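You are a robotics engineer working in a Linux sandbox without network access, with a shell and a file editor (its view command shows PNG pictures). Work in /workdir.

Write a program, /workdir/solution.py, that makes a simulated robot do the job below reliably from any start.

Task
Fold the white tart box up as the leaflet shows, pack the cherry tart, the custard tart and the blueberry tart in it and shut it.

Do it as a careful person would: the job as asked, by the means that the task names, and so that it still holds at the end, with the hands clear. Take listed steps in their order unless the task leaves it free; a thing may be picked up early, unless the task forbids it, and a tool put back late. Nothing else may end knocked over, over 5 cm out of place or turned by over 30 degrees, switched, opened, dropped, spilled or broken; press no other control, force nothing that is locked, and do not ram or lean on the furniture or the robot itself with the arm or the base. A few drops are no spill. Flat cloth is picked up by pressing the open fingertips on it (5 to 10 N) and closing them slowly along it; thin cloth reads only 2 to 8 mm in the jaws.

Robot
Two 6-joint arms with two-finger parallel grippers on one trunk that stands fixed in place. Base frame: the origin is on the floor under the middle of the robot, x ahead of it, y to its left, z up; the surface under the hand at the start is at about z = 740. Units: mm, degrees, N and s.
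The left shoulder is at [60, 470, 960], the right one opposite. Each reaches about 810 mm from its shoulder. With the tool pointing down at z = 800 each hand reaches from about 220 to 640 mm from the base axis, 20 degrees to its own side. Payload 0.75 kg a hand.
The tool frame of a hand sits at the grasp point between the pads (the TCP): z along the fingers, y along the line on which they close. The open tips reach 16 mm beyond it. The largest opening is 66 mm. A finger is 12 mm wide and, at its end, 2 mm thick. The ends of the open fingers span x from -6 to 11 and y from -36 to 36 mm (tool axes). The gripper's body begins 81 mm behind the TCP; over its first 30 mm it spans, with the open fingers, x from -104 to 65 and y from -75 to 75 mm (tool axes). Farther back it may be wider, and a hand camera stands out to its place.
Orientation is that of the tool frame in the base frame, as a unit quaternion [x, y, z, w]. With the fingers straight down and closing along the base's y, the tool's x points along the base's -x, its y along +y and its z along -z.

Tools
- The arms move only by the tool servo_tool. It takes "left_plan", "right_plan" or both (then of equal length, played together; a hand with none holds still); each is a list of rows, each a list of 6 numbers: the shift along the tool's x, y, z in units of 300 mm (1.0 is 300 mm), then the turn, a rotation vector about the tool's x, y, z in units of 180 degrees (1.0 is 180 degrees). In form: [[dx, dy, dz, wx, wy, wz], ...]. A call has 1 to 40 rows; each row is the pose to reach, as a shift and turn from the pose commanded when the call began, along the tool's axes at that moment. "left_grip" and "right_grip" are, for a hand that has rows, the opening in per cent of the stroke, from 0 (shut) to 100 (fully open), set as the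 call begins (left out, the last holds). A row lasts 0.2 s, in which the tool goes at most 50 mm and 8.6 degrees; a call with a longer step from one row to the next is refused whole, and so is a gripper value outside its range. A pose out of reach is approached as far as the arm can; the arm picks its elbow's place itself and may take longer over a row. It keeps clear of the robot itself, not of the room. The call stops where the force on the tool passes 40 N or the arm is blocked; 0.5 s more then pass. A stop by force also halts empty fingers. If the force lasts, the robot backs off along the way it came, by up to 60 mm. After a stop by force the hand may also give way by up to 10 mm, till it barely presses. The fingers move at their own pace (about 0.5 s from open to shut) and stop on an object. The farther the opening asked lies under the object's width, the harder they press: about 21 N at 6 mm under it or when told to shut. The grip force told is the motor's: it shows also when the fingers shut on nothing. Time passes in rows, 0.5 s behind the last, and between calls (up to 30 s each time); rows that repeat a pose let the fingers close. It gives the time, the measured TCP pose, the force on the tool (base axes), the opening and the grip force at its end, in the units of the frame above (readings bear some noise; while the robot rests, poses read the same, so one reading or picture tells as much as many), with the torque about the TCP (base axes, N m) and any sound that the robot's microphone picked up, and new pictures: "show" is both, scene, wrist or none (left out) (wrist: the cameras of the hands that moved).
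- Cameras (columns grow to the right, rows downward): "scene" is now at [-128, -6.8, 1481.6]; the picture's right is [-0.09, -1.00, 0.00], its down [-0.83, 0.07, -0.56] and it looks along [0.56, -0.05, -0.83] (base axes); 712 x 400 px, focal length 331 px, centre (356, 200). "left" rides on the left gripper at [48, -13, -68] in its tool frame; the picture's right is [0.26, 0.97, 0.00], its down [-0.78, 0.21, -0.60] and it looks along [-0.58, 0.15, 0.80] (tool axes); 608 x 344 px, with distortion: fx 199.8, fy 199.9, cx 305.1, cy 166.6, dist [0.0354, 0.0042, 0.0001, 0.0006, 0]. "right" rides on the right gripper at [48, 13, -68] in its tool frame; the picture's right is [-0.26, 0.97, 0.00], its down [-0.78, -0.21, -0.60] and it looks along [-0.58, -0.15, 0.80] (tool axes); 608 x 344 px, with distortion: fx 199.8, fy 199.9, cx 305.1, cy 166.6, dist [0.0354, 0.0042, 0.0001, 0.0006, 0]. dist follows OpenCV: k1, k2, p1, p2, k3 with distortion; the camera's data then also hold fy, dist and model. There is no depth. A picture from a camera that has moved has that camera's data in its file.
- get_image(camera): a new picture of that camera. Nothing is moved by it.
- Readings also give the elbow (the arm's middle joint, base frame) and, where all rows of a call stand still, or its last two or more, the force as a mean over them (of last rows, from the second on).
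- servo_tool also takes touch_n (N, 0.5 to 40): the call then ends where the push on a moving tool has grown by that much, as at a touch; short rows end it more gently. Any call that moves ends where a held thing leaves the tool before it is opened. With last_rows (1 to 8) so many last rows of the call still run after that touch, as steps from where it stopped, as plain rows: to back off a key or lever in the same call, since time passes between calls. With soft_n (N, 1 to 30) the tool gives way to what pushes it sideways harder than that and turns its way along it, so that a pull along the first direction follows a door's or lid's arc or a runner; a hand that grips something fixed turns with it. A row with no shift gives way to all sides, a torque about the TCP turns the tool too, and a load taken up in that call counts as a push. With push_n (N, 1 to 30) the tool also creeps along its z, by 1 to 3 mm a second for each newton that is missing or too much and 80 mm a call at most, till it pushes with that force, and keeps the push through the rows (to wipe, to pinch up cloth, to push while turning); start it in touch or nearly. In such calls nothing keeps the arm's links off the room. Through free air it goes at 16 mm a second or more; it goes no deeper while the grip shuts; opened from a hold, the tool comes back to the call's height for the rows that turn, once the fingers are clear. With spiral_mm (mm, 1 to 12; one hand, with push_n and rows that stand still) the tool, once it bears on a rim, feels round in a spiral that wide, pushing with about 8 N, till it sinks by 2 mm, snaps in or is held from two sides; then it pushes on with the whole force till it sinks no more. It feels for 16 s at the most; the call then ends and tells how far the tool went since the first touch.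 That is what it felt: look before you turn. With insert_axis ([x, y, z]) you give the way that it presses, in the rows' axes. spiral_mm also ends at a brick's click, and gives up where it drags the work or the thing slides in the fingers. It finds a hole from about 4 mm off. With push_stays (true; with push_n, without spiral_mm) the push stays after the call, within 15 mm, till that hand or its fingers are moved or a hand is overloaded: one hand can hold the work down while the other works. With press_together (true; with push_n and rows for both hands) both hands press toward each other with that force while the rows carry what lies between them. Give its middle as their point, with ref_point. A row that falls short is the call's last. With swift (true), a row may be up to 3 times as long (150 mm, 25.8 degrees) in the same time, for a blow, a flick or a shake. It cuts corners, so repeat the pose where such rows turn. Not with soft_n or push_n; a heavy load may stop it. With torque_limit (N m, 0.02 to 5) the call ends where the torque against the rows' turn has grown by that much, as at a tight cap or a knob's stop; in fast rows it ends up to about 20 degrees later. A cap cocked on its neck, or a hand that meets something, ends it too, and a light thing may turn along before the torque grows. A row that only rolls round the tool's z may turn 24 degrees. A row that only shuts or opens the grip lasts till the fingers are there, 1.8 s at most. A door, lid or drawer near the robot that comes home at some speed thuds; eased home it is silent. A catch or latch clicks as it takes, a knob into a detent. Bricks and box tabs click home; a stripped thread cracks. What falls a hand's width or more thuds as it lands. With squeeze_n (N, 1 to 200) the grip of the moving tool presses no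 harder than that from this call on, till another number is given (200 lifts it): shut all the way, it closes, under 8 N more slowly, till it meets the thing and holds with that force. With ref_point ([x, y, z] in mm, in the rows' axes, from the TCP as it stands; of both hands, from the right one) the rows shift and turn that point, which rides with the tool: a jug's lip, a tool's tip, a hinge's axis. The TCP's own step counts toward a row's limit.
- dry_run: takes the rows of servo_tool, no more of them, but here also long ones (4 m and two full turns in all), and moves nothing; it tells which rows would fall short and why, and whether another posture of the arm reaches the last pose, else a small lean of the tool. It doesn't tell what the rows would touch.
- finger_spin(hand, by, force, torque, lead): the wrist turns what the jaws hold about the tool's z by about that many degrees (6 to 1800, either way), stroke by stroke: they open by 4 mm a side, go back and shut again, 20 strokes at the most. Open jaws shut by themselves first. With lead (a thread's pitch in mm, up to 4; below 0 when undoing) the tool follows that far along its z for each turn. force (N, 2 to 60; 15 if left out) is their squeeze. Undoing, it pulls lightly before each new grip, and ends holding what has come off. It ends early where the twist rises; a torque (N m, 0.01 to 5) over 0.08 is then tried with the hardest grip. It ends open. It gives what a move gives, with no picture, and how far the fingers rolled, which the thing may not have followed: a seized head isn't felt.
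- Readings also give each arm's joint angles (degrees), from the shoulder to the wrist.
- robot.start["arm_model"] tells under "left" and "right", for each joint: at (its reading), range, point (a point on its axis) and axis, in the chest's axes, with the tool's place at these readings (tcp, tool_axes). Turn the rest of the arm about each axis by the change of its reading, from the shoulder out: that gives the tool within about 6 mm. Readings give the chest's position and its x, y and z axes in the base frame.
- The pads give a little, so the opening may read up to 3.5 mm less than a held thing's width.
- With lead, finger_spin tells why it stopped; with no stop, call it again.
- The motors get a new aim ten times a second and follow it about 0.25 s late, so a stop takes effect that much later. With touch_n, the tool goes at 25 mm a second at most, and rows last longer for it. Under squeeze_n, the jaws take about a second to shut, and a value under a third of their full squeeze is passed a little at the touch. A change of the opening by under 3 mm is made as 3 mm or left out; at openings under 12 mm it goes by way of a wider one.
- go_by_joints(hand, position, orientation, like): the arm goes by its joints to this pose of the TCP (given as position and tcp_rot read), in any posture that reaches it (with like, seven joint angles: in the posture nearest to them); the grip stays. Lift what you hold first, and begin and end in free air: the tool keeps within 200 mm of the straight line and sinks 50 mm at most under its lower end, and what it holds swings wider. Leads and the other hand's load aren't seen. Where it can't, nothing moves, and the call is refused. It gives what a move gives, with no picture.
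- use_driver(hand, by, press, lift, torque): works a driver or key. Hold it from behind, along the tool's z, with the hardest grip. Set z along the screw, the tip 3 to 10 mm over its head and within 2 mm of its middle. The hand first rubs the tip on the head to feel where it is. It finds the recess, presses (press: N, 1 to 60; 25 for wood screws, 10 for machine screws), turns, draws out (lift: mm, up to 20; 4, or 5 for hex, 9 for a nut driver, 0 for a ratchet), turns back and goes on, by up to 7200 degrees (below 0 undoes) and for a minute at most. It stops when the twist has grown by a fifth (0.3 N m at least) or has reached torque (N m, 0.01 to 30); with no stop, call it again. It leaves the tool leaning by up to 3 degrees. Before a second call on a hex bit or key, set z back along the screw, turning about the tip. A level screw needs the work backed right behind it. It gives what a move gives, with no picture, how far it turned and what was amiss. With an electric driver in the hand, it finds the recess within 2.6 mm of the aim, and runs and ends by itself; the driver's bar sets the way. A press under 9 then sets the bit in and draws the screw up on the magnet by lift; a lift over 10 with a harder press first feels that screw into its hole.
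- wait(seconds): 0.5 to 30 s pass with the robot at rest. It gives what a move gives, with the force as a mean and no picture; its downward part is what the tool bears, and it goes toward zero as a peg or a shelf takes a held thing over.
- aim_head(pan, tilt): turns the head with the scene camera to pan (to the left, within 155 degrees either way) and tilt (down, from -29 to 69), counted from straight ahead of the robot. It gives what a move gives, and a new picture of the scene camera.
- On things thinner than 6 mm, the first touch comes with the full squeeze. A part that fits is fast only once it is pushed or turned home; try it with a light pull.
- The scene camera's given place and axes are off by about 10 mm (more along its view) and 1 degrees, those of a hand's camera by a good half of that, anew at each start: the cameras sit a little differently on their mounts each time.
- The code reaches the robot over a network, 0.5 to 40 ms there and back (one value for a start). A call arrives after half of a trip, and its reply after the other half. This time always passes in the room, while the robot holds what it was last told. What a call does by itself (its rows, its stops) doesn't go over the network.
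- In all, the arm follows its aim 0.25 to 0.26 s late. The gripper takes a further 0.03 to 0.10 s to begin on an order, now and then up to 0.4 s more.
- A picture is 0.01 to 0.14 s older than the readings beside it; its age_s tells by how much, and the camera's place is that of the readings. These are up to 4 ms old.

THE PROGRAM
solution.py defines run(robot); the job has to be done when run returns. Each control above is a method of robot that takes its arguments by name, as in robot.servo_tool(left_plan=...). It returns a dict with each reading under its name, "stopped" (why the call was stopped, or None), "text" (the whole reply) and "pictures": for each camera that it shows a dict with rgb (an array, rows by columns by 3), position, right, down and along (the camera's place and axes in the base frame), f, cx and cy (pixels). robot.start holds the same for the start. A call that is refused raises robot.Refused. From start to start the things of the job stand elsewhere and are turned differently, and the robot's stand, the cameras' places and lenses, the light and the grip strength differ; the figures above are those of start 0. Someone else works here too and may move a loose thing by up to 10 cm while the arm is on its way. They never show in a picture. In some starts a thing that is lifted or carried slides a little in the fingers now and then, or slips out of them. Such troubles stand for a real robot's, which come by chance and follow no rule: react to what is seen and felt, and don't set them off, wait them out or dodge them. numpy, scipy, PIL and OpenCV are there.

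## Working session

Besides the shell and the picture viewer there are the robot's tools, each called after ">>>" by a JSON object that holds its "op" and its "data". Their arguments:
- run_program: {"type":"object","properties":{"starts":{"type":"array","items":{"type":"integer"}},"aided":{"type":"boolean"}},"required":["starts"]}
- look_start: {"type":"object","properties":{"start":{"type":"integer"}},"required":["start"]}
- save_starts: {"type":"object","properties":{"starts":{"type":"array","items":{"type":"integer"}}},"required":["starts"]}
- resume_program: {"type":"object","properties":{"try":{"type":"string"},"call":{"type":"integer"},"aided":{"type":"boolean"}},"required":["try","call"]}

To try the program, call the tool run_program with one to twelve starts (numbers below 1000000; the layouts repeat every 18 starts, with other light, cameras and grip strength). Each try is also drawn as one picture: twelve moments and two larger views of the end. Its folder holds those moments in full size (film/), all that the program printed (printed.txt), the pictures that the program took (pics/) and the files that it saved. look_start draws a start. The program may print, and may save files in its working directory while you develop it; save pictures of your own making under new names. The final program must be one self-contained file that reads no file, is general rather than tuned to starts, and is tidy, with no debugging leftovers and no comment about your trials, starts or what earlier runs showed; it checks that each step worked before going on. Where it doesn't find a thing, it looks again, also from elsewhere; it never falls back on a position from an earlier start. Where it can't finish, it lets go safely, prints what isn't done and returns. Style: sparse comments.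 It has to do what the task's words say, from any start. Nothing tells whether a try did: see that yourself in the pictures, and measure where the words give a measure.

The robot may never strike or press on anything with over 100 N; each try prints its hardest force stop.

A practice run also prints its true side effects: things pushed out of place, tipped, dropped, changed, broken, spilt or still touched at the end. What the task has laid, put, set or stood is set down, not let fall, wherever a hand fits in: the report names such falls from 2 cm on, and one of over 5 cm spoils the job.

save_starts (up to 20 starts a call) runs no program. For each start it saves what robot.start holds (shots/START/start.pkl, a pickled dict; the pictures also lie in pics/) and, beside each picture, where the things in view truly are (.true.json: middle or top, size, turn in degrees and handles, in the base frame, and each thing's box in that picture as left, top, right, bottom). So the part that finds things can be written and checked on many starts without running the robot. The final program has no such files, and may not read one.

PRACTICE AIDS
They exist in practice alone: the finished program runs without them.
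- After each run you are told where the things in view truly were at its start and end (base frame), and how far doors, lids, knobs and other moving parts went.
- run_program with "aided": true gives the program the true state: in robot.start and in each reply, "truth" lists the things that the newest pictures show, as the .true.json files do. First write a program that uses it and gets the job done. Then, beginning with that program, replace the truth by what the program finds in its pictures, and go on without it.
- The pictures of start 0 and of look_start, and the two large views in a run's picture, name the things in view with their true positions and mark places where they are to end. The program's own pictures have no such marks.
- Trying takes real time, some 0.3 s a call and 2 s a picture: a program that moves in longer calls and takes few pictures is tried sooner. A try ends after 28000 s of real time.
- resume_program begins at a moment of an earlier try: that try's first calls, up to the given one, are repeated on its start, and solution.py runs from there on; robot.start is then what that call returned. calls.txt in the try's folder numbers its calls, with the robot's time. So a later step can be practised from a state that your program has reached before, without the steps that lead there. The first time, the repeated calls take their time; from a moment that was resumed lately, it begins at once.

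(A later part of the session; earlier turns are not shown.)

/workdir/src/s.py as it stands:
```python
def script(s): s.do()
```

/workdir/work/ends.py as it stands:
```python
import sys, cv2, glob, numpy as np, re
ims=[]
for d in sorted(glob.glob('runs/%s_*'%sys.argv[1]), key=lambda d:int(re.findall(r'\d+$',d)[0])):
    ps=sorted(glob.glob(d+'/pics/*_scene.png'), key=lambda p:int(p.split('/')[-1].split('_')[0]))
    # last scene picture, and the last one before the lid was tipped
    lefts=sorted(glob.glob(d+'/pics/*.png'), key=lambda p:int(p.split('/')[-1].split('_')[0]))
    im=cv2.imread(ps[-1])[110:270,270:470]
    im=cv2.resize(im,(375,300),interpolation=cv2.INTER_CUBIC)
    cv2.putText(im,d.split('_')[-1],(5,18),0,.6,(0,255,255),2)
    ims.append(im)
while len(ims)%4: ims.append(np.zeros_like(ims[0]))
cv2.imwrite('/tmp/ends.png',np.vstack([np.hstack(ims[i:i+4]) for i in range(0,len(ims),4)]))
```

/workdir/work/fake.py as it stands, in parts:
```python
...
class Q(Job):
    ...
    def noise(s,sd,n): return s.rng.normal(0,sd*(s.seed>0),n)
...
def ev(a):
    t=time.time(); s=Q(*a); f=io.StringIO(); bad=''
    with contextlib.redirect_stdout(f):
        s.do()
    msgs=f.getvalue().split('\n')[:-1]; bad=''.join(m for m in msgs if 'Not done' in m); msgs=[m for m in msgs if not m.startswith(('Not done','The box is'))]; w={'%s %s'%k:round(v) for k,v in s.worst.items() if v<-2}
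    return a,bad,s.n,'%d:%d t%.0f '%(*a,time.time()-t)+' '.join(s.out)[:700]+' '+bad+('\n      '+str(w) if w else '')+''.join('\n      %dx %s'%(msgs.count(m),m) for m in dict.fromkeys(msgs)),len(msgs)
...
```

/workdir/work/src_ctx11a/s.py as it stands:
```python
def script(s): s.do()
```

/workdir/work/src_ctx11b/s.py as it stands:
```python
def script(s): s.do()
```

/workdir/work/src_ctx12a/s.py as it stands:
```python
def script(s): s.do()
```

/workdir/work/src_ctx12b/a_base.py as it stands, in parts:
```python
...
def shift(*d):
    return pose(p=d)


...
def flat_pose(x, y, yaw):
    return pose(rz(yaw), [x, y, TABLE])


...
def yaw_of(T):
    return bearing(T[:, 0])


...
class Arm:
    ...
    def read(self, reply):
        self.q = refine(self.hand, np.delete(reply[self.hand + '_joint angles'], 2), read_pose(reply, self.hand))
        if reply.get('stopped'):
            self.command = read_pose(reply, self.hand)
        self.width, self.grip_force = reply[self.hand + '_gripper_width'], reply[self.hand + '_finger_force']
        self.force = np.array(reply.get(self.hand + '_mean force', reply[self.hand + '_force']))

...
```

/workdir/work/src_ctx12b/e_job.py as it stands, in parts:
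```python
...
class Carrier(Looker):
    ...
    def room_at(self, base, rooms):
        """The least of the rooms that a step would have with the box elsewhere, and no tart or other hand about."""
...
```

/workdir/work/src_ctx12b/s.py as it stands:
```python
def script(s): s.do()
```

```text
truly, at the end (base frame, mm): leaflet middle [508.0, 516.0, 873.0], turned -46.0 degrees; white tart box wall top middle [447.0, -110.0, 795.0], turned to 80.9 degrees (shut 90.0, open 0.0); white tart box front wall middle [448.0, -113.0, 768.0], turned to 89.5 degrees (shut 90.0, open 0.0); white tart box inner wall middle [446.0, -106.0, 769.0], turned to 98.3 degrees (shut 90.0, open 0.0); white tart box back wall middle [409.0, 63.0, 768.0], turned to 87.7 degrees (shut 90.0, open 0.0); white tart box left side middle [347.0, -43.0, 768.0], turned to 90.6 degrees (shut 90.0, open 0.0)
truly, parts that move: white tart box right side turns from 90 (shut) to 0 (open) degrees: -0 at the start, -0 to 158.3 on the way, 89.7 at the end; white tart box right front ear turns from 90 (shut) to 0 (open) degrees: -0 at the start, -69.9 to 149.9 on the way, 89.6 at the end; white tart box right back ear turns from 90 (shut) to 0 (open) degrees: 0 at the start, -69.9 to 150.2 on the way, 87 at the end; white tart box left front ear turns from 90 (shut) to 0 (open) degrees: -0 at the start, -69.8 to 150.1 on the way, 89.6 at the end; white tart box front wall turns from 90 (shut) to 0 (open) degrees: -0 at the start, -0.1 to 90.5 on the way, 89.5 at the end; white tart box wall top turns from 90 (shut) to 0 (open) degrees: -0 at the start, -0 to 97.9 on the way, 80.9 at the end; white tart box back wall turns from 90 (shut) to 0 (open) degrees: -0 at the start, -0.7 to 90.5 on the way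, 87.7 at the end; white tart box inner wall turns from 90 (shut) to 0 (open) degrees: -0 at the start, -0 to 109.8 on the way, 98.3 at the end
The box is folded, packed and shut.

start 100: the program ran to its end; ended at 1489 s after 891 calls; force stops 1, the hardest at 40 N; side effects: none; picture: runs/085_start100/film.png
truly, at the start (base frame, mm): white tart box middle [427.0, 34.0, 741.0], turned 1.0 degrees; cherry tart middle [333.0, -248.0, 751.0], turned -47.0 degrees; white tart box inside top [427.0, 36.0, 743.0], turned 1.0 degrees; custard tart middle [454.0, -297.0, 751.0], turned -66.0 degrees; blueberry tart middle [640.0, -253.0, 751.0], turned 46.0 degrees; white tart box left side middle [316.0, 32.0, 741.0], turned to -0.0 degrees (shut 90.0, open 0.0); white tart box left front ear middle [318.0, -83.0, 741.0], turned to -0.0 degrees (shut 90.0, open 0.0); white tart box left back ear middle [315.0, 148.0, 741.0], turned to 0.0 degrees (shut 90.0, open 0.0); white tart box front wall middle [429.0, -82.0, 741.0], turned to -0.0 degrees (shut 90.0, open 0.0); white tart box back wall middle [426.0, 150.0, 741.0], turned to -0.0 degrees (shut 90.0, open 0.0); white tart box wall top middle [429.0, -112.0, 741.0], turned to -0.0 degrees (shut 90.0, open 0.0); white tart box right side middle [538.0, 36.0, 741.0], turned to -0.0 degrees (shut 90.0, open 0.0); white tart box inner wall middle [430.0, -141.0, 741.0], turned to -0.0 degrees (shut 90.0, open 0.0); white tart box right front ear middle [539.0, -79.0, 741.0], turned to -0.0 degrees (shut 90.0, open 0.0); white tart box right back ear middle [536.0, 151.0, 741.0], turned to 0.0 degrees (shut 90.0, open 0.0); white tart box left lid wing middle [324.0, 262.0, 741.0],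 turned to 0.0 degrees (shut 90.0, open 0.0)
truly, at the end (base frame, mm): white tart box middle [435.0, -16.0, 741.0], turned 7.0 degrees; white tart box wall top middle [446.0, -101.0, 795.0], turned to 80.4 degrees (shut 90.0, open 0.0); white tart box front wall middle [446.0, -104.0, 768.0], turned to 89.5 degrees (shut 90.0, open 0.0); white tart box inner wall middle [446.0, -97.0, 769.0], turned to 98.7 degrees (shut 90.0, open 0.0); white tart box back wall middle [424.0, 74.0, 768.0], turned to 87.8 degrees (shut 90.0, open 0.0)
truly, parts that move: white tart box left side turns from 90 (shut) to 0 (open) degrees: -0 at the start, -0 to 156.9 on the way, 89.9 at the end; white tart box left front ear turns from 90 (shut) to 0 (open) degrees: -0 at the start, -65.5 to 149.1 on the way, 89.6 at the end; white tart box left back ear turns from 90 (shut) to 0 (open) degrees: 0 at the start, -65.5 to 149.6 on the way, 90 at the end; white tart box front wall turns from 90 (shut) to 0 (open) degrees: -0 at the start, -0.1 to 90.5 on the way, 89.5 at the end; white tart box back wall turns from 90 (shut) to 0 (open) degrees: -0 at the start, -0.9 to 90.5 on the way, 87.8 at the end; white tart box wall top turns from 90 (shut) to 0 (open) degrees: -0 at the start, -1.2 to 97.7 on the way, 80.4 at the end; white tart box right side turns from 90 (shut) to 0 (open) degrees: -0 at the start, -0 to 157.3 on the way, 90.1 at the end; white tart box inner wall turns from 90 (shut) to 0 (open) degrees: -0 at the start, -0 to 109.6 on the way, 98.7 at the end
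fold the far side: the left hand was stopped (stopped in row 6 (left hand): the force on the tool passed its limit at 40 N (the readings are from after the stop); the commanded pose is now the measured one)
The box is folded, packed and shut.

start 101: the program ran to its end; ended at 1561 s after 941 calls; force stops 0; side effects: none; picture: runs/085_start101/film.png
truly, at the start (base frame, mm): white tart box middle [302.0, 188.0, 741.0], turned 64.0 degrees; cherry tart middle [466.0, -59.0, 751.0], turned -46.0 degrees; white tart box inside top [300.0, 189.0, 743.0], turned 64.0 degrees; custard tart middle [563.0, -215.0, 751.0], turned -103.0 degrees; blueberry tart middle [591.0, 178.0, 751.0], turned -136.0 degrees; white tart box left front ear middle [357.0, 39.0, 741.0], turned to -0.0 degrees (shut 90.0, open 0.0); white tart box left side middle [254.0, 88.0, 741.0], turned to -0.0 degrees (shut 90.0, open 0.0); white tart box front wall middle [406.0, 138.0, 741.0], turned to -0.0 degrees (shut 90.0, open 0.0); white tart box right side middle [350.0, 288.0, 741.0], turned to -0.0 degrees (shut 90.0, open 0.0); white tart box back wall middle [198.0, 238.0, 741.0], turned to -0.0 degrees (shut 90.0, open 0.0); white tart box wall top middle [433.0, 125.0, 741.0], turned to -0.0 degrees (shut 90.0, open 0.0); white tart box right front ear middle [454.0, 237.0, 741.0], turned to -0.0 degrees (shut 90.0, open 0.0); white tart box inner wall middle [460.0, 112.0, 741.0], turned to -0.0 degrees (shut 90.0, open 0.0); white tart box right back ear middle [246.0, 338.0, 741.0], turned to 0.0 degrees (shut 90.0, open 0.0); white tart box lid middle [98.0, 287.0, 741.0], turned to 0.0 degrees (shut 90.0, open 0.0); white tart box right lid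 wing middle [139.0, 378.0, 741.0], turned to 0.0 degrees (shut 90.0, open 0.0)
truly, at the end (base frame, mm): leaflet middle [630.0, 384.0, 873.0], turned -44.0 degrees; white tart box wall top middle [454.0, -117.0, 795.0], turned to 82.0 degrees (shut 90.0, open 0.0); white tart box front wall middle [455.0, -120.0, 768.0], turned to 89.5 degrees (shut 90.0, open 0.0); white tart box inner wall middle [454.0, -113.0, 769.0], turned to 97.1 degrees (shut 90.0, open 0.0); white tart box left side middle [352.0, -54.0, 768.0], turned to 89.6 degrees (shut 90.0, open 0.0); white tart box back wall middle [412.0, 54.0, 768.0], turned to 88.5 degrees (shut 90.0, open 0.0)
truly, parts that move: white tart box left front ear turns from 90 (shut) to 0 (open) degrees: -0 at the start, -66 to 149.7 on the way, 89.6 at the end; white tart box left side turns from 90 (shut) to 0 (open) degrees: -0 at the start, -0 to 157.1 on the way, 89.6 at the end; white tart box front wall turns from 90 (shut) to 0 (open) degrees: -0 at the start, -0.1 to 90.5 on the way, 89.5 at the end; white tart box right side turns from 90 (shut) to 0 (open) degrees: -0 at the start, -0 to 157.1 on the way, 90.7 at the end; white tart box back wall turns from 90 (shut) to 0 (open) degrees: -0 at the start, -0.9 to 90.5 on the way, 88.5 at the end; white tart box wall top turns from 90 (shut) to 0 (open) degrees: -0 at the start, -0.4 to 97.6 on the way, 82 at the end; white tart box right front ear turns from 90 (shut) to 0 (open) degrees: -0 at the start, -66.1 to 150 on the way, 90 at the end; white tart box inner wall turns from 90 (shut) to 0 (open) degrees: -0 at the start, -0.3 to 99 on the way, 97.1 at the end
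pack the blueberry tart: the box has moved
The box is folded, packed and shut.

start 102: the program ran to its end; ended at 1507 s after 932 calls; force stops 2, the hardest at 40 N; side effects: none; picture: runs/085_start102/film.png
truly, at the start (base frame, mm): white tart box middle [417.0, -8.0, 741.0], turned -3.0 degrees; cherry tart middle [585.0, -252.0, 751.0], turned 57.0 degrees; white tart box inside top [417.0, -6.0, 743.0], turned -3.0 degrees; custard tart middle [325.0, -323.0, 751.0], turned -54.0 degrees; blueberry tart middle [498.0, -298.0, 751.0], turned -8.0 degrees; white tart box inner wall middle [409.0, -182.0, 741.0], turned to -0.0 degrees (shut 90.0, open 0.0); white tart box wall top middle [410.0, -153.0, 741.0], turned to -0.0 degrees (shut 90.0, open 0.0); white tart box left side middle [307.0, -2.0, 741.0], turned to -0.0 degrees (shut 90.0, open 0.0); white tart box front wall middle [412.0, -123.0, 741.0], turned to -0.0 degrees (shut 90.0, open 0.0); white tart box left back ear middle [313.0, 113.0, 741.0], turned to 0.0 degrees (shut 90.0, open 0.0); white tart box left front ear middle [301.0, -117.0, 741.0], turned to -0.0 degrees (shut 90.0, open 0.0); white tart box right front ear middle [522.0, -128.0, 741.0], turned to -0.0 degrees (shut 90.0, open 0.0); white tart box back wall middle [423.0, 108.0, 741.0], turned to -0.0 degrees (shut 90.0, open 0.0); white tart box left lid wing middle [329.0, 227.0, 741.0], turned to 0.0 degrees (shut 90.0, open 0.0); white tart box right side middle [528.0, -13.0, 741.0], turned to -0.0 degrees (shut 90.0, open 0.0); white tart box lid middle [428.0, 218.0, 741.0], turned to 0.0 degrees (shut 90.0, open 0.0)
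truly, at the end (base frame, mm): white tart box middle [437.0, -31.0, 741.0], turned 6.0 degrees; white tart box wall top middle [445.0, -116.0, 795.0], turned to 85.2 degrees (shut 90.0, open 0.0); white tart box front wall middle [446.0, -119.0, 768.0], turned to 89.5 degrees (shut 90.0, open 0.0); white tart box inner wall middle [445.0, -112.0, 769.0], turned to 94.1 degrees (shut 90.0, open 0.0); white tart box back wall middle [428.0, 59.0, 768.0], turned to 87.8 degrees (shut 90.0, open 0.0)
truly, parts that move: white tart box inner wall turns from 90 (shut) to 0 (open) degrees: -0 at the start, -0 to 108.6 on the way, 94.1 at the end; white tart box wall top turns from 90 (shut) to 0 (open) degrees: -0 at the start, -0 to 97.6 on the way, 85.2 at the end; white tart box left side turns from 90 (shut) to 0 (open) degrees: -0 at the start, -0 to 157.4 on the way, 90.1 at the end; white tart box front wall turns from 90 (shut) to 0 (open) degrees: -0 at the start, -0.1 to 91.3 on the way, 89.5 at the end; white tart box left back ear turns from 90 (shut) to 0 (open) degrees: 0 at the start, -67 to 149.6 on the way, 90 at the end; white tart box left front ear turns from 90 (shut) to 0 (open) degrees: -0 at the start, -67 to 150.1 on the way, 89.6 at the end; white tart box right front ear turns from 90 (shut) to 0 (open) degrees: -0 at the start, -28.5 to 149.6 on the way, 89.6 at the end; white tart box back wall turns from 90 (shut) to 0 (open) degrees: -0 at the start, -1.1 to 90.5 on the way, 87.8 at the end
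fold the far side: the left hand was stopped (stopped in row 6 (left hand): the force on the tool passed its limit at 40 N (the readings are from after the stop); the commanded pose is now the measured one)
lock the front wall: the right hand was stopped (stopped in row 6 (right hand): the force on the tool passed its limit at 40 N (the readings are from after the stop); the commanded pose is now the measured one)
The box is folded, packed and shut.

start 103: the program ran to its end; ended at 1522 s after 960 calls; force stops 0; side effects: none; picture: runs/085_start103/film.png
truly, at the start (base frame, mm): white tart box middle [418.0, 60.0, 741.0], turned 25.0 degrees; cherry tart middle [378.0, -217.0, 751.0], turned -174.0 degrees; white tart box inside top [418.0, 61.0, 743.0], turned 25.0 degrees; custard tart middle [378.0, -317.0, 751.0], turned -165.0 degrees; blueberry tart middle [603.0, -280.0, 751.0], turned 131.0 degrees; white tart box left side middle [318.0, 12.0, 741.0], turned to -0.0 degrees (shut 90.0, open 0.0); white tart box left front ear middle [368.0, -92.0, 741.0], turned to -0.0 degrees (shut 90.0, open 0.0); white tart box left back ear middle [269.0, 116.0, 741.0], turned to 0.0 degrees (shut 90.0, open 0.0); white tart box front wall middle [468.0, -45.0, 741.0], turned to -0.0 degrees (shut 90.0, open 0.0); white tart box back wall middle [369.0, 164.0, 741.0], turned to -0.0 degrees (shut 90.0, open 0.0); white tart box wall top middle [481.0, -72.0, 741.0], turned to -0.0 degrees (shut 90.0, open 0.0); white tart box inner wall middle [493.0, -99.0, 741.0], turned to -0.0 degrees (shut 90.0, open 0.0); white tart box right side middle [518.0, 107.0, 741.0], turned to -0.0 degrees (shut 90.0, open 0.0); white tart box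 right front ear middle [567.0, 3.0, 741.0], turned to -0.0 degrees (shut 90.0, open 0.0); white tart box right back ear middle [469.0, 211.0, 741.0], turned to 0.0 degrees (shut 90.0, open 0.0); white tart box left lid wing middle [230.0, 224.0, 741.0], turned to 0.0 degrees (shut 90.0, open 0.0)
truly, at the end (base frame, mm): white tart box middle [426.0, -17.0, 741.0], turned 15.0 degrees; white tart box wall top middle [448.0, -100.0, 795.0], turned to 81.7 degrees (shut 90.0, open 0.0); white tart box front wall middle [449.0, -103.0, 768.0], turned to 89.5 degrees (shut 90.0, open 0.0); white tart box inner wall middle [447.0, -96.0, 769.0], turned to 97.4 degrees (shut 90.0, open 0.0); white tart box back wall middle [404.0, 70.0, 768.0], turned to 87.7 degrees (shut 90.0, open 0.0); white tart box left side middle [345.0, -38.0, 768.0], turned to 90.4 degrees (shut 90.0, open 0.0)
truly, parts that move: white tart box left side turns from 90 (shut) to 0 (open) degrees: -0 at the start, -0 to 157.9 on the way, 90.4 at the end; white tart box left front ear turns from 90 (shut) to 0 (open) degrees: -0 at the start, -68.8 to 150 on the way, 90 at the end; white tart box left back ear turns from 90 (shut) to 0 (open) degrees: 0 at the start, -68.8 to 150.1 on the way, 90 at the end; white tart box front wall turns from 90 (shut) to 0 (open) degrees: -0 at the start, -0.3 to 90.5 on the way, 89.5 at the end; white tart box back wall turns from 90 (shut) to 0 (open) degrees: -0 at the start, -0.8 to 90.5 on the way, 87.7 at the end; white tart box wall top turns from 90 (shut) to 0 (open) degrees: -0 at the start, -0 to 97.4 on the way, 81.7 at the end; white tart box inner wall turns from 90 (shut) to 0 (open) degrees: -0 at the start, -0.1 to 110.2 on the way,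 97.4 at the end; white tart box right side turns from 90 (shut) to 0 (open) degrees: -0 at the start, -0 to 157.5 on the way, 90.7 at the end
The box is folded, packed and shut.

start 104: the program ran to its end; ended at 1670 s after 1005 calls; force stops 1, the hardest at 40 N; side effects: none; picture: runs/085_start104/film.png
truly, at the start (base frame, mm): white tart box middle [446.0, 53.0, 741.0], turned -29.0 degrees; cherry tart middle [426.0, -257.0, 751.0], turned 104.0 degrees; white tart box inside top [447.0, 54.0, 743.0], turned -29.0 degrees; custard tart middle [523.0, -220.0, 751.0], turned 117.0 degrees; blueberry tart middle [655.0, -172.0, 751.0], turned -50.0 degrees; white tart box left side middle [349.0, 106.0, 741.0], turned to -0.0 degrees (shut 90.0, open 0.0); white tart box left front ear middle [294.0, 5.0, 741.0], turned to -0.0 degrees (shut 90.0, open 0.0); white tart box front wall middle [391.0, -49.0, 741.0], turned to -0.0 degrees (shut 90.0, open 0.0); white tart box wall top middle [376.0, -75.0, 741.0], turned to -0.0 degrees (shut 90.0, open 0.0); white tart box inner wall middle [362.0, -101.0, 741.0], turned to -0.0 degrees (shut 90.0, open 0.0); white tart box left back ear middle [404.0, 207.0, 741.0], turned to 0.0 degrees (shut 90.0, open 0.0); white tart box back wall middle [502.0, 154.0, 741.0], turned to -0.0 degrees (shut 90.0, open 0.0); white tart box right side middle [543.0, 0.0, 741.0], turned to -0.0 degrees (shut 90.0, open 0.0); white tart box right front ear middle [488.0, -101.0, 741.0], turned to -0.0 degrees (shut 90.0, open 0.0); white tart box right back ear middle [598.0, 101.0, 741.0], turned to 0.0 degrees (shut 90.0, open 0.0); white tart box left lid wing middle [469.0, 302.0, 741.0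], turned to 0.0 degrees (shut 90.0, open 0.0)
truly, at the end (base frame, mm): white tart box middle [429.0, -25.0, 741.0], turned 2.0 degrees; white tart box wall top middle [432.0, -111.0, 795.0], turned to 81.8 degrees (shut 90.0, open 0.0); white tart box front wall middle [432.0, -115.0, 768.0], turned to 89.5 degrees (shut 90.0, open 0.0); white tart box inner wall middle [432.0, -107.0, 769.0], turned to 97.3 degrees (shut 90.0, open 0.0); white tart box back wall middle [425.0, 65.0, 768.0], turned to 87.8 degrees (shut 90.0, open 0.0)
truly, parts that move: white tart box left side turns from 90 (shut) to 0 (open) degrees: -0 at the start, -0 to 156.6 on the way, 91 at the end; white tart box left front ear turns from 90 (shut) to 0 (open) degrees: -0 at the start, -64.4 to 149.3 on the way, 89.6 at the end; white tart box front wall turns from 90 (shut) to 0 (open) degrees: -0 at the start, -0.1 to 90.5 on the way, 89.5 at the end; white tart box wall top turns from 90 (shut) to 0 (open) degrees: -0 at the start, -0 to 97.4 on the way, 81.8 at the end; white tart box inner wall turns from 90 (shut) to 0 (open) degrees: -0 at the start, -0.2 to 100.7 on the way, 97.3 at the end; white tart box left back ear turns from 90 (shut) to 0 (open) degrees: 0 at the start, -64.3 to 150.3 on the way, 90.1 at the end; white tart box back wall turns from 90 (shut) to 0 (open) degrees: -0 at the start, -0.6 to 90.5 on the way, 87.8 at the end; white tart box right side turns from 90 (shut) to 0 (open) degrees: -0 at the start, -0 to 158.6 on the way, 89.9 at the end
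lock the front wall: the right hand was stopped (stopped in row 2 (left hand): the force on the tool passed its limit at 40 N (the readings are from after the stop); the commanded pose is now the measured one)
The box is folded, packed and shut.

start 105: the program ran to its end; ended at 1592 s after 984 calls; force stops 0; side effects: none; picture: runs/085_start105/film.png
truly, at the start (base frame, mm): white tart box middle [419.0, 229.0, 741.0], turned 44.0 degrees; cherry tart middle [678.0, -130.0, 751.0], turned -157.0 degrees; white tart box inside top [418.0, 230.0, 743.0], turned 44.0 degrees; custard tart middle [539.0, -129.0, 751.0], turned -22.0 degrees; blueberry tart middle [334.0, -10.0, 751.0], turned -121.0 degrees; white tart box back wall middle [339.0, 313.0, 741.0], turned to -0.0 degrees (shut 90.0, open 0.0); white tart box left side middle [339.0, 153.0, 741.0], turned to -0.0 degrees (shut 90.0, open 0.0); white tart box right side middle [499.0, 305.0, 741.0], turned to -0.0 degrees (shut 90.0, open 0.0); white tart box left back ear middle [259.0, 236.0, 741.0], turned to 0.0 degrees (shut 90.0, open 0.0); white tart box front wall middle [499.0, 145.0, 741.0], turned to -0.0 degrees (shut 90.0, open 0.0); leaflet middle [577.0, 420.0, 873.0], turned -49.0 degrees; white tart box right back ear middle [419.0, 389.0, 741.0], turned to 0.0 degrees (shut 90.0, open 0.0); white tart box left front ear middle [418.0, 70.0, 741.0], turned to -0.0 degrees (shut 90.0, open 0.0); white tart box wall top middle [519.0, 124.0, 741.0], turned to -0.0 degrees (shut 90.0, open 0.0); white tart box right front ear middle [578.0, 222.0, 741.0], turned to -0.0 degrees (shut 90.0, open 0.0); white tart box inner wall middle [540.0, 102.0, 741.0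], turned to -0.0 degrees (shut 90.0, open 0.0)
truly, at the end (base frame, mm): leaflet middle [577.0, 420.0, 873.0], turned -49.0 degrees; white tart box wall top middle [453.0, -114.0, 795.0], turned to 80.0 degrees (shut 90.0, open 0.0); white tart box front wall middle [454.0, -118.0, 768.0], turned to 89.6 degrees (shut 90.0, open 0.0); white tart box inner wall middle [452.0, -111.0, 770.0], turned to 99.1 degrees (shut 90.0, open 0.0); white tart box left side middle [351.0, -52.0, 768.0], turned to 89.9 degrees (shut 90.0, open 0.0); white tart box back wall middle [410.0, 56.0, 768.0], turned to 87.8 degrees (shut 90.0, open 0.0)
truly, parts that move: white tart box back wall turns from 90 (shut) to 0 (open) degrees: -0 at the start, -1 to 90.5 on the way, 87.8 at the end; white tart box left side turns from 90 (shut) to 0 (open) degrees: -0 at the start, -0 to 158.6 on the way, 89.9 at the end; white tart box right side turns from 90 (shut) to 0 (open) degrees: -0 at the start, -0 to 156.2 on the way, 90 at the end; white tart box left back ear turns from 90 (shut) to 0 (open) degrees: 0 at the start, -70.8 to 149.6 on the way, 90 at the end; white tart box front wall turns from 90 (shut) to 0 (open) degrees: -0 at the start, -0.1 to 90.8 on the way, 89.6 at the end; white tart box right back ear turns from 90 (shut) to 0 (open) degrees: 0 at the start, -63.4 to 149.8 on the way, 90 at the end; white tart box left front ear turns from 90 (shut) to 0 (open) degrees: -0 at the start, -70.8 to 149.7 on the way, 89.6 at the end; white tart box wall top turns from 90 (shut) to 0 (open) degrees: -0 at the start, -0 to 97.7 on the way, 80 at the end
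The box is folded, packed and shut.

start 106: the program ran to its end; ended at 309 s after 193 calls; force stops 0; side effects: none; picture: runs/085_start106/film.png
truly, at the start (base frame, mm): white tart box middle [363.0, 350.0, 741.0], turned 70.0 degrees; cherry tart middle [478.0, 130.0, 751.0], turned -104.0 degrees; white tart box inside top [362.0, 350.0, 743.0], turned 70.0 degrees; custard tart middle [562.0, -8.0, 751.0], turned 80.0 degrees; blueberry tart middle [368.0, 55.0, 751.0], turned 75.0 degrees; white tart box front wall middle [472.0, 310.0, 741.0], turned to -0.0 degrees (shut 90.0, open 0.0); white tart box left side middle [325.0, 246.0, 741.0], turned to -0.0 degrees (shut 90.0, open 0.0); white tart box right side middle [401.0, 454.0, 741.0], turned to -0.0 degrees (shut 90.0, open 0.0); white tart box back wall middle [255.0, 390.0, 741.0], turned to -0.0 degrees (shut 90.0, open 0.0); white tart box wall top middle [500.0, 300.0, 741.0], turned to -0.0 degrees (shut 90.0, open 0.0); white tart box left front ear middle [433.0, 207.0, 741.0], turned to -0.0 degrees (shut 90.0, open 0.0); white tart box right front ear middle [509.0, 414.0, 741.0], turned to -0.0 degrees (shut 90.0, open 0.0); leaflet middle [573.0, 525.0, 873.0], turned -34.0 degrees; white tart box inner wall middle [528.0, 290.0, 741.0], turned to -0.0 degrees (shut 90.0, open 0.0); white tart box left back ear middle [217.0, 286.0, 741.0], turned to 0.0 degrees (shut 90.0, open 0.0); white tart box right back ear middle [293.0, 493.0, 741.0], turned to 0.0 degrees (shut 90.0, open 0.0)
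truly, at the end (base frame, mm): white tart box middle [362.0, 347.0, 742.0], turned 71.0 degrees; cherry tart middle [478.0, 130.0, 751.0], turned -104.0 degrees; white tart box inside top [361.0, 347.0, 743.0], turned 71.0 degrees; custard tart middle [552.0, 78.0, 751.0], turned 68.0 degrees; blueberry tart middle [368.0, 55.0, 751.0], turned 75.0 degrees; white tart box right back ear middle [283.0, 467.0, 768.0], turned to 0.0 degrees (shut 90.0, open 0.0); white tart box right side middle [391.0, 429.0, 768.0], turned to 83.1 degrees (shut 90.0, open 0.0); white tart box back wall middle [253.0, 385.0, 742.0], turned to 0.1 degrees (shut 90.0, open 0.0); white tart box right lid wing middle [179.0, 518.0, 742.0], turned to 0.0 degrees (shut 90.0, open 0.0); white tart box lid middle [149.0, 422.0, 742.0], turned to -0.1 degrees (shut 90.0, open 0.0); white tart box left back ear middle [217.0, 281.0, 742.0], turned to 0.1 degrees (shut 90.0, open 0.0); white tart box right front ear middle [500.0, 391.0, 768.0], turned to -0.3 degrees (shut 90.0, open 0.0); white tart box left side middle [325.0, 242.0, 742.0], turned to 0.2 degrees (shut 90.0, open 0.0); white tart box front wall middle [471.0, 308.0, 742.0], turned to 0.1 degrees (shut 90.0, open 0.0); leaflet middle [573.0, 525.0, 873.0], turned -34.0 degrees; white tart box wall top middle [500.0, 298.0, 742.0], turned to -0.0 degrees (shut 90.0, open 0.0)
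truly, parts that move: white tart box front wall turns from 90 (shut) to 0 (open) degrees: -0 at the start, -0 to 0.1 on the way, 0.1 at the end; white tart box left side turns from 90 (shut) to 0 (open) degrees: -0 at the start, -0 to 0.2 on the way, 0.2 at the end; white tart box right side turns from 90 (shut) to 0 (open) degrees: -0 at the start, -0 to 141.9 on the way, 83.1 at the end; white tart box back wall turns from 90 (shut) to 0 (open) degrees: -0 at the start, -0 to 0.1 on the way, 0.1 at the end; white tart box wall top turns from 90 (shut) to 0 (open) degrees: -0 at the start, -0 to -0 on the way, -0 at the end; white tart box left front ear turns from 90 (shut) to 0 (open) degrees: -0 at the start, -0 to -0 on the way, 0 at the end; white tart box right front ear turns from 90 (shut) to 0 (open) degrees: -0 at the start, -15.2 to -0 on the way, -0.3 at the end; white tart box inner wall turns from 90 (shut) to 0 (open) degrees: -0 at the start, -0 to -0 on the way, -0 at the end
 room: the tarts are in the way
set the custard tart aside: a hand finds no room for its work
make room: the tarts are in the way
fold the far side: no room can be made for the next step
set the custard tart aside: a hand finds no room for its work
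make room: the tarts are in the way
set the custard tart aside: a hand finds no room for its work
make room: the tarts are in the way
set the custard tart aside: a hand finds no room for its work
make room: the tarts are in the way
set the custard tart aside: a hand finds no room for its work
make room: the tarts are in the way
set the custard tart aside: a hand finds no room for its work
make room: the tarts are in the way
set the custard tart aside: a hand finds no room for its work
make room: the tarts are in the way
set the custard tart aside: a hand finds no room for its work
make room: the tarts are in the way
fold the far side: no room can be made for the next step
set the custard tart aside: a hand finds no room for its work
make room: the tarts are in the way
set the custard tart aside: a hand finds no room for its work
make room: the tarts are in the way
set the custard tart aside: a hand finds no room for its work
make room: the tarts are in the way
set the custard tart aside: a hand finds no room for its work
make room: the tarts are in the way
set the custard tart aside: a hand finds no room for its work
make room: the tarts are in the way
set the custard tart aside: a hand finds no room for its work
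make room: the tarts are in the way
set the custard tart aside: a hand finds no room for its work
make room: the tarts are in the way
fold the far side: no room can be made for the next step
set the custard tart aside: a hand finds no room for its work
make room: the tarts are in the way
set the custard tart aside: a hand finds no room for its work
make room: the tarts are in the way
set the custard tart aside: a hand finds no room for its work
make room: the tarts are in the way
set the custard tart aside: a hand finds no room for its work
make room: the tarts are in the way
set the custard tart aside: a hand finds no room for its work
make room: the tarts are in the way
set the custard tart aside: a hand finds no room for its work
make room: the tarts are in the way
set the custard tart aside: a hand finds no room for its work
make room: the tarts are in the way
fold the far side: no room can be made for the next step
Not done: fold the box, pack the tarts, shut the box (could not fold the far side).

start 107: the program ran to its end; ended at 1642 s after 1009 calls; force stops 0; side effects: none; picture: runs/085_start107/film.png
truly, at the start (base frame, mm): white tart box middle [316.0, 114.0, 741.0], turned 29.0 degrees; cherry tart middle [585.0, -11.0, 751.0], turned 19.0 degrees; white tart box inside top [316.0, 115.0, 743.0], turned 29.0 degrees; custard tart middle [464.0, -116.0, 751.0], turned 150.0 degrees; blueberry tart middle [536.0, 144.0, 751.0], turned -136.0 degrees; white tart box left front ear middle [274.0, -40.0, 741.0], turned to -0.0 degrees (shut 90.0, open 0.0); white tart box back wall middle [261.0, 216.0, 741.0], turned to -0.0 degrees (shut 90.0, open 0.0); white tart box right side middle [414.0, 167.0, 741.0], turned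 to -0.0 degrees (shut 90.0, open 0.0); white tart box wall top middle [386.0, -14.0, 741.0], turned to -0.0 degrees (shut 90.0, open 0.0); white tart box inner wall middle [400.0, -40.0, 741.0], turned to -0.0 degrees (shut 90.0, open 0.0); white tart box front wall middle [372.0, 12.0, 741.0], turned to -0.0 degrees (shut 90.0, open 0.0); white tart box right back ear middle [359.0, 268.0, 741.0], turned to 0.0 degrees (shut 90.0, open 0.0); white tart box left side middle [219.0, 61.0, 741.0], turned to -0.0 degrees (shut 90.0, open 0.0); white tart box right front ear middle [468.0, 66.0, 741.0], turned to -0.0 degrees (shut 90.0, open 0.0); white tart box lid middle [208.0, 313.0, 741.0], turned to 0.0 degrees (shut 90.0, open 0.0); white tart box right lid wing middle [295.0, 364.0, 741.0], turned to 0.0 degrees (shut 90.0, open 0.0)
truly, at the end (base frame, mm): leaflet middle [533.0, 525.0, 873.0], turned -35.0 degrees; white tart box wall top middle [443.0, -107.0, 795.0], turned to 80.8 degrees (shut 90.0, open 0.0); white tart box front wall middle [443.0, -110.0, 768.0], turned to 89.5 degrees (shut 90.0, open 0.0); white tart box inner wall middle [442.0, -103.0, 769.0], turned to 98.3 degrees (shut 90.0, open 0.0); white tart box back wall middle [419.0, 68.0, 768.0], turned to 87.7 degrees (shut 90.0, open 0.0)
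truly, parts that move: white tart box left front ear turns from 90 (shut) to 0 (open) degrees: -0 at the start, -64.8 to 149.9 on the way, 89.6 at the end; white tart box back wall turns from 90 (shut) to 0 (open) degrees: -0 at the start, -0.8 to 90.5 on the way, 87.7 at the end; white tart box right side turns from 90 (shut) to 0 (open) degrees: -0 at the start, -0 to 157.8 on the way, 89.7 at the end; white tart box wall top turns from 90 (shut) to 0 (open) degrees: -0 at the start, -0.1 to 97.4 on the way, 80.8 at the end; white tart box inner wall turns from 90 (shut) to 0 (open) degrees: -0 at the start, -0.1 to 110 on the way, 98.3 at the end; white tart box front wall turns from 90 (shut) to 0 (open) degrees: -0 at the start, -0.1 to 90.7 on the way, 89.5 at the end; white tart box right back ear turns from 90 (shut) to 0 (open) degrees: 0 at the start, -68.6 to 149.3 on the way, 86.5 at the end; white tart box left side turns from 90 (shut) to 0 (open) degrees: -0 at the start, -0 to 156.7 on the way, 89.7 at the end
The box is folded, packed and shut.
```

```bash
cd /workdir && head -8 runs/085_start106/printed.txt | cut -c1-160; ls runs/085_start106/pics | grep png | tail -32 | tr '\n' ' '; echo; ls runs/085_start101/pics | grep png | tail -42 | tr '\n' ' '; python work/ends.py 085
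```

```text
set the custard tart aside: a hand finds no room for its work
make room: the tarts are in the way
set the custard tart aside: a hand finds no room for its work
make room: the tarts are in the way
set the custard tart aside: a hand finds no room for its work
make room: the tarts are in the way
set the custard tart aside: a hand finds no room for its work
make room: the tarts are in the way
185_scene.png 186_scene.png 187_scene.png 188_scene.png 189_scene.png 190_scene.png 191_scene.png 192_scene.png 193_scene.png 194_scene.png 195_scene.png 196_scene.png 197_scene.png 198_scene.png 199_scene.png 200_scene.png 201_scene.png 202_scene.png 203_scene.png 204_scene.png 205_scene.png 206_scene.png 207_scene.png 208_scene.png 209_scene.png 210_scene.png 211_scene.png 212_scene.png 213_scene.png 214_scene.png 215_scene.png 216_scene.png 
812_scene.png 813_left.png 820_scene.png 823_left.png 828_left.png 833_scene.png 839_left.png 842_scene.png 843_scene.png 846_right.png 851_right.png 857_scene.png 862_right.png 865_scene.png 866_scene.png 869_left.png 871_left.png 876_scene.png 888_scene.png 889_scene.png 892_left.png 895_left.png 901_scene.png 909_left.png 913_scene.png 914_scene.png 915_scene.png 918_scene.png 919_left.png 929_scene.png 930_left.png 935_scene.png 936_right.png 941_scene.png 942_left.png 949_scene.png 950_left.png 951_right.png 961_scene.png 962_left.png 963_right.png 975_scene.png 
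```

View /tmp/ends.png

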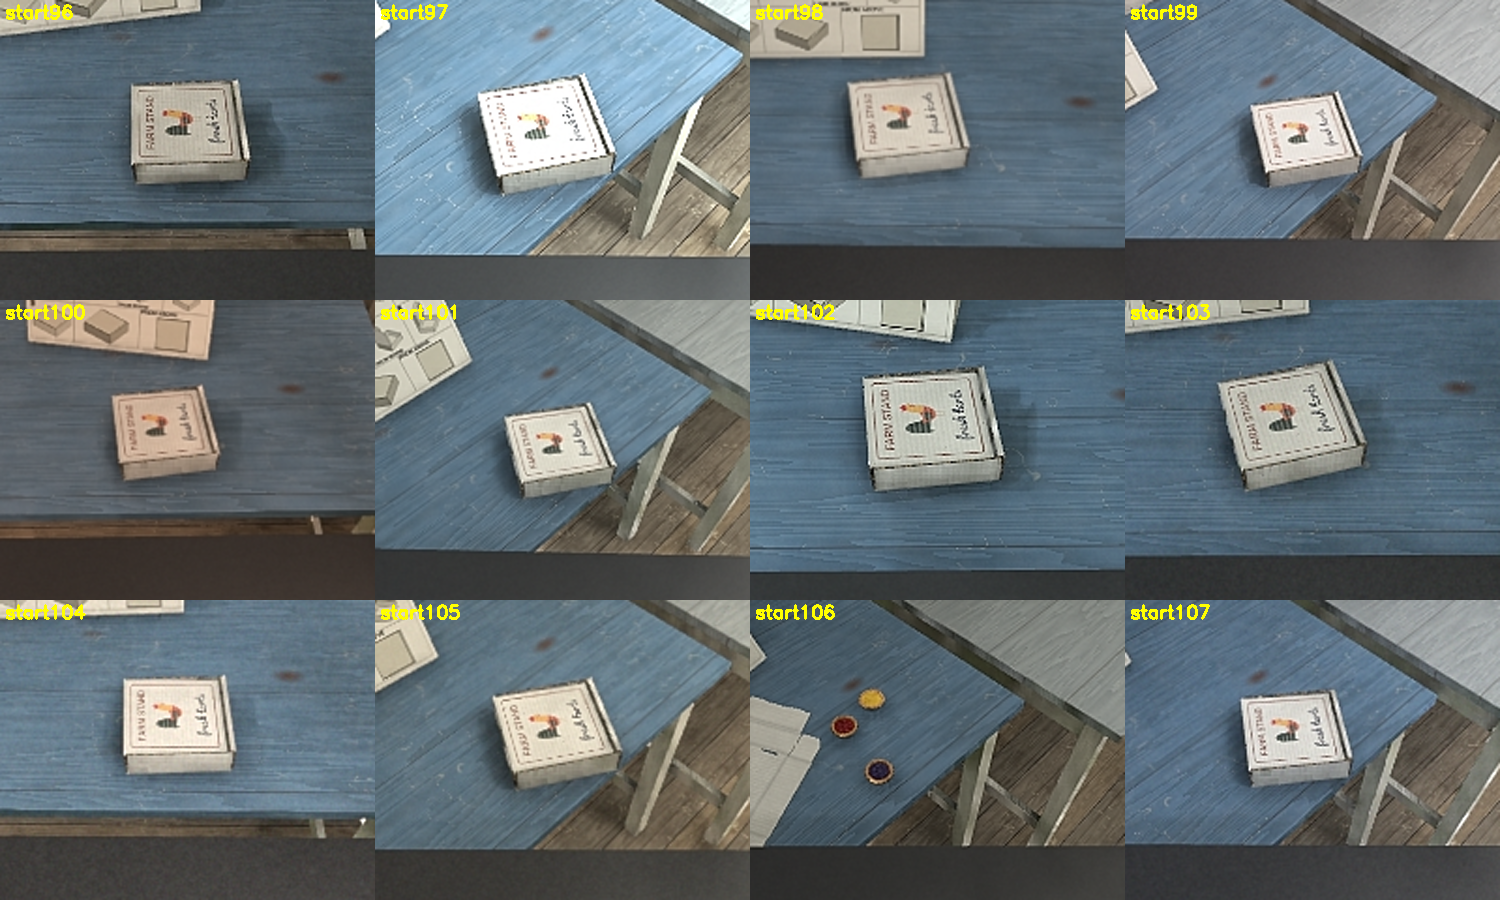

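```bash
cd /workdir && ls runs/085_start106/pics | grep png | sed -n 24,56p | tr '\n' ' '; cat > /tmp/dbg106.py <<'EOF'
import sys,os
src=open('work/fake.py').read().split("if __name__")[0]
exec(src)
fo=Q.fold_over
def fold_over(s,h,n):
    fo(s,h,n)
    if not hasattr(s,'once'):
        s.once=1; s.box.base=flat_pose(362,347,-19)@shift(*s.noise(3,2),0); s.box.angle.update({'far side':83,'far front ear':0,'far back ear':0})
Q.fold_over=fold_over
bp=Q.better_place; cnt=[0]
def better_place(s,rooms,bench):
    g=bp(s,rooms,bench)
    if cnt[0]<6:
        cnt[0]+=1
        sys.stderr.write('at %s here %.0f goal %s stuck %s tarts %s\n'%(say(s.box)[:30],s.room_at(s.box.base,rooms),None if g is None else (g[:2,3],round(yaw_of(g)),round(s.room_at(g,rooms))),s.stuck,{k[:2]:v.round() for k,v in s.tarts.items()}))
    return g
Q.better_place=better_place
for sd in (0,1,2): cnt[0]=0; print(ev((16,sd))[3][:420])
EOF
OMP_NUM_THREADS=1 timeout 550 python /tmp/dbg106.py 2>&1 | cut -c1-420
```

```text
057_scene.png 060_scene.png 061_scene.png 064_scene.png 065_left.png 095_scene.png 096_left.png 099_scene.png 100_left.png 123_scene.png 124_left.png 130_left.png 135_left.png 149_left.png 152_scene.png 153_scene.png 154_scene.png 155_scene.png 156_scene.png 157_scene.png 158_scene.png 159_scene.png 160_scene.png 161_scene.png 162_scene.png 163_scene.png 164_scene.png 165_scene.png 166_scene.png 167_scene.png 168_scene.png 169_scene.png 170_scene.png at (363.2 349.8 -20.1)  here 5 goal None stuck set() tarts {'ch': array([478., 130.]), 'cu': array([562.,  -8.]), 'bl': array([368.,  55.])}
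at (363.2 349.8 -20.1) fs=28 here 19 goal None stuck set() tarts {'ch': array([478., 130.]), 'cu': array([562.,  -8.]), 'bl': array([368.,  55.])}
at (362.0 347.0 -19.0) fs=83 here 19 goal None stuck set() tarts {'ch': array([478., 130.]), 'cu': array([562.,  -8.]), 'bl': array([368.,  55.])}
at (362.0 347.0 -19.0) fs=90 ffe= here -999 goal (array([435.,  40.]), -70, 6) stuck set() tarts {'ch': array([478., 130.]), 'bl': array([368.,  55.]), 'cu': array([560.,  75.])}
at (435.0 40.0 -70.0) fs=90 ffe=- here 6 goal None stuck set() tarts {'bl': array([605., 210.]), 'cu': array([600., 145.]), 'ch': array([620., 275.])}
at (435.0 40.0 -70.0) fs=90 ffe=- here 6 goal None stuck set() tarts {'bl': array([605., 210.]), 'cu': array([600., 145.]), 'ch': array([620., 275.])}
at (360.6 349.9 -20.1)  here 5 goal None stuck set() tarts {'ch': array([475., 130.]), 'cu': array([559.,  -8.]), 'bl': array([365.,  55.])}
at (364.4 343.2 -20.2) fs=28 here 19 goal None stuck set() tarts {'ch': array([475., 130.]), 'cu': array([559.,  -8.]), 'bl': array([365.,  55.])}
at (363.5 350.9 -19.0) fs=83 here 19 goal None stuck set() tarts {'ch': array([475., 130.]), 'cu': array([559.,  -8.]), 'bl': array([365.,  55.])}
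at (362.8 350.2 -18.6) fs=88 ffe= here -999 goal (array([435.,  40.]), -70, 6) stuck set() tarts {'ch': array([475., 130.]), 'bl': array([365.,  55.]), 'cu': array([559.,  77.])}
at (433.9 38.9 -70.1) fs=88 ffe=- here 6 goal None stuck set() tarts {'bl': array([610., 218.]), 'cu': array([600., 149.]), 'ch': array([626., 278.])}
at (433.9 38.9 -70.1) fs=88 ffe=- here 6 goal None stuck set() tarts {'bl': array([610., 218.]), 'cu': array([600., 149.]), 'ch': array([626., 278.])}
at (364.0 358.0 -20.1)  here 5 goal None stuck set() tarts {'ch': array([479., 138.]), 'cu': array([563.,   0.]), 'bl': array([369.,  63.])}
at (369.0 361.9 -19.7) fs=28 here 16 goal None stuck set() tarts {'ch': array([479., 138.]), 'cu': array([563.,   0.]), 'bl': array([369.,  63.])}
at (366.4 352.2 -19.0) fs=83 here 19 goal None stuck set() tarts {'ch': array([479., 138.]), 'cu': array([563.,   0.]), 'bl': array([369.,  63.])}
at (364.9 352.6 -19.1) fs=85 ffe= here -999 goal (array([455.,  60.]), -70, 2) stuck set() tarts {'ch': array([479., 138.]), 'bl': array([369.,  63.]), 'cu': array([562.,  74.])}
at (453.0 61.1 -70.1) fs=85 ffe=- here -0 goal None stuck set() tarts {'bl': array([611., 184.]), 'cu': array([625., 250.]), 'ch': array([686., 279.])}
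at (453.0 61.1 -70.1) fs=85 ffe=- here 5 goal None stuck set() tarts {'bl': array([611., 184.]), 'cu': array([625., 250.]), 'ch': array([686., 279.])}
16:0 t26 [363 350 -20]ch(478,130) cu(562,-8) bl(368,55) | SV FS cu:l(560,75)42/42 bl:l(605,210)8/8 cu:l(600,145)16/16 ch:l(620,275)8/8 [435 40 -70 g27] SV NS IW [435 0 -70 g114] FFE [395 -15 -82 g143] NFE FW [435 0 -82 g109] FBE NBE FW NW F BW P ch:l(404,34)8/8 cu:l(414,-35)16/16 bl:l(463,4)16/16 L 
16:1 t21 [361 350 -20]ch(475,130) cu(559,-8) bl(365,55) | SV FS cu:l(560,75)42/42 bl:l(610,215)8/8 cu:l(600,150)16/16 ch:l(625,280)8/8 [435 40 -70 g24] SV NS IW FFE [395 -15 -82 g124] NFE FW [435 0 -82 g109] FBE NBE FW NW F BW P ch:l(384,33)8/8 cu:l(394,-36)16/16 bl:l(443,3)16/16 L 
16:2 t34 [364 358 -20]ch(479,138) cu(563,0) bl(369,63) | SV FS cu:l(560,75)42/42 bl:l(610,185)16/16 cu:l(620,250)24/24 ch:l(685,280)24/24 [455 60 -70 g27] SV NS IW [435 0 -70 g95] FFE [435 -45 -88 g136] NFE FW [455 -15 -82 g123] FBE [435 -15 -76 g117] NBE FW NW F BW P ch:l(393,13)24/16 cu:l(411,-54)24/24 bl:l(455,-9)33/33 L 
```

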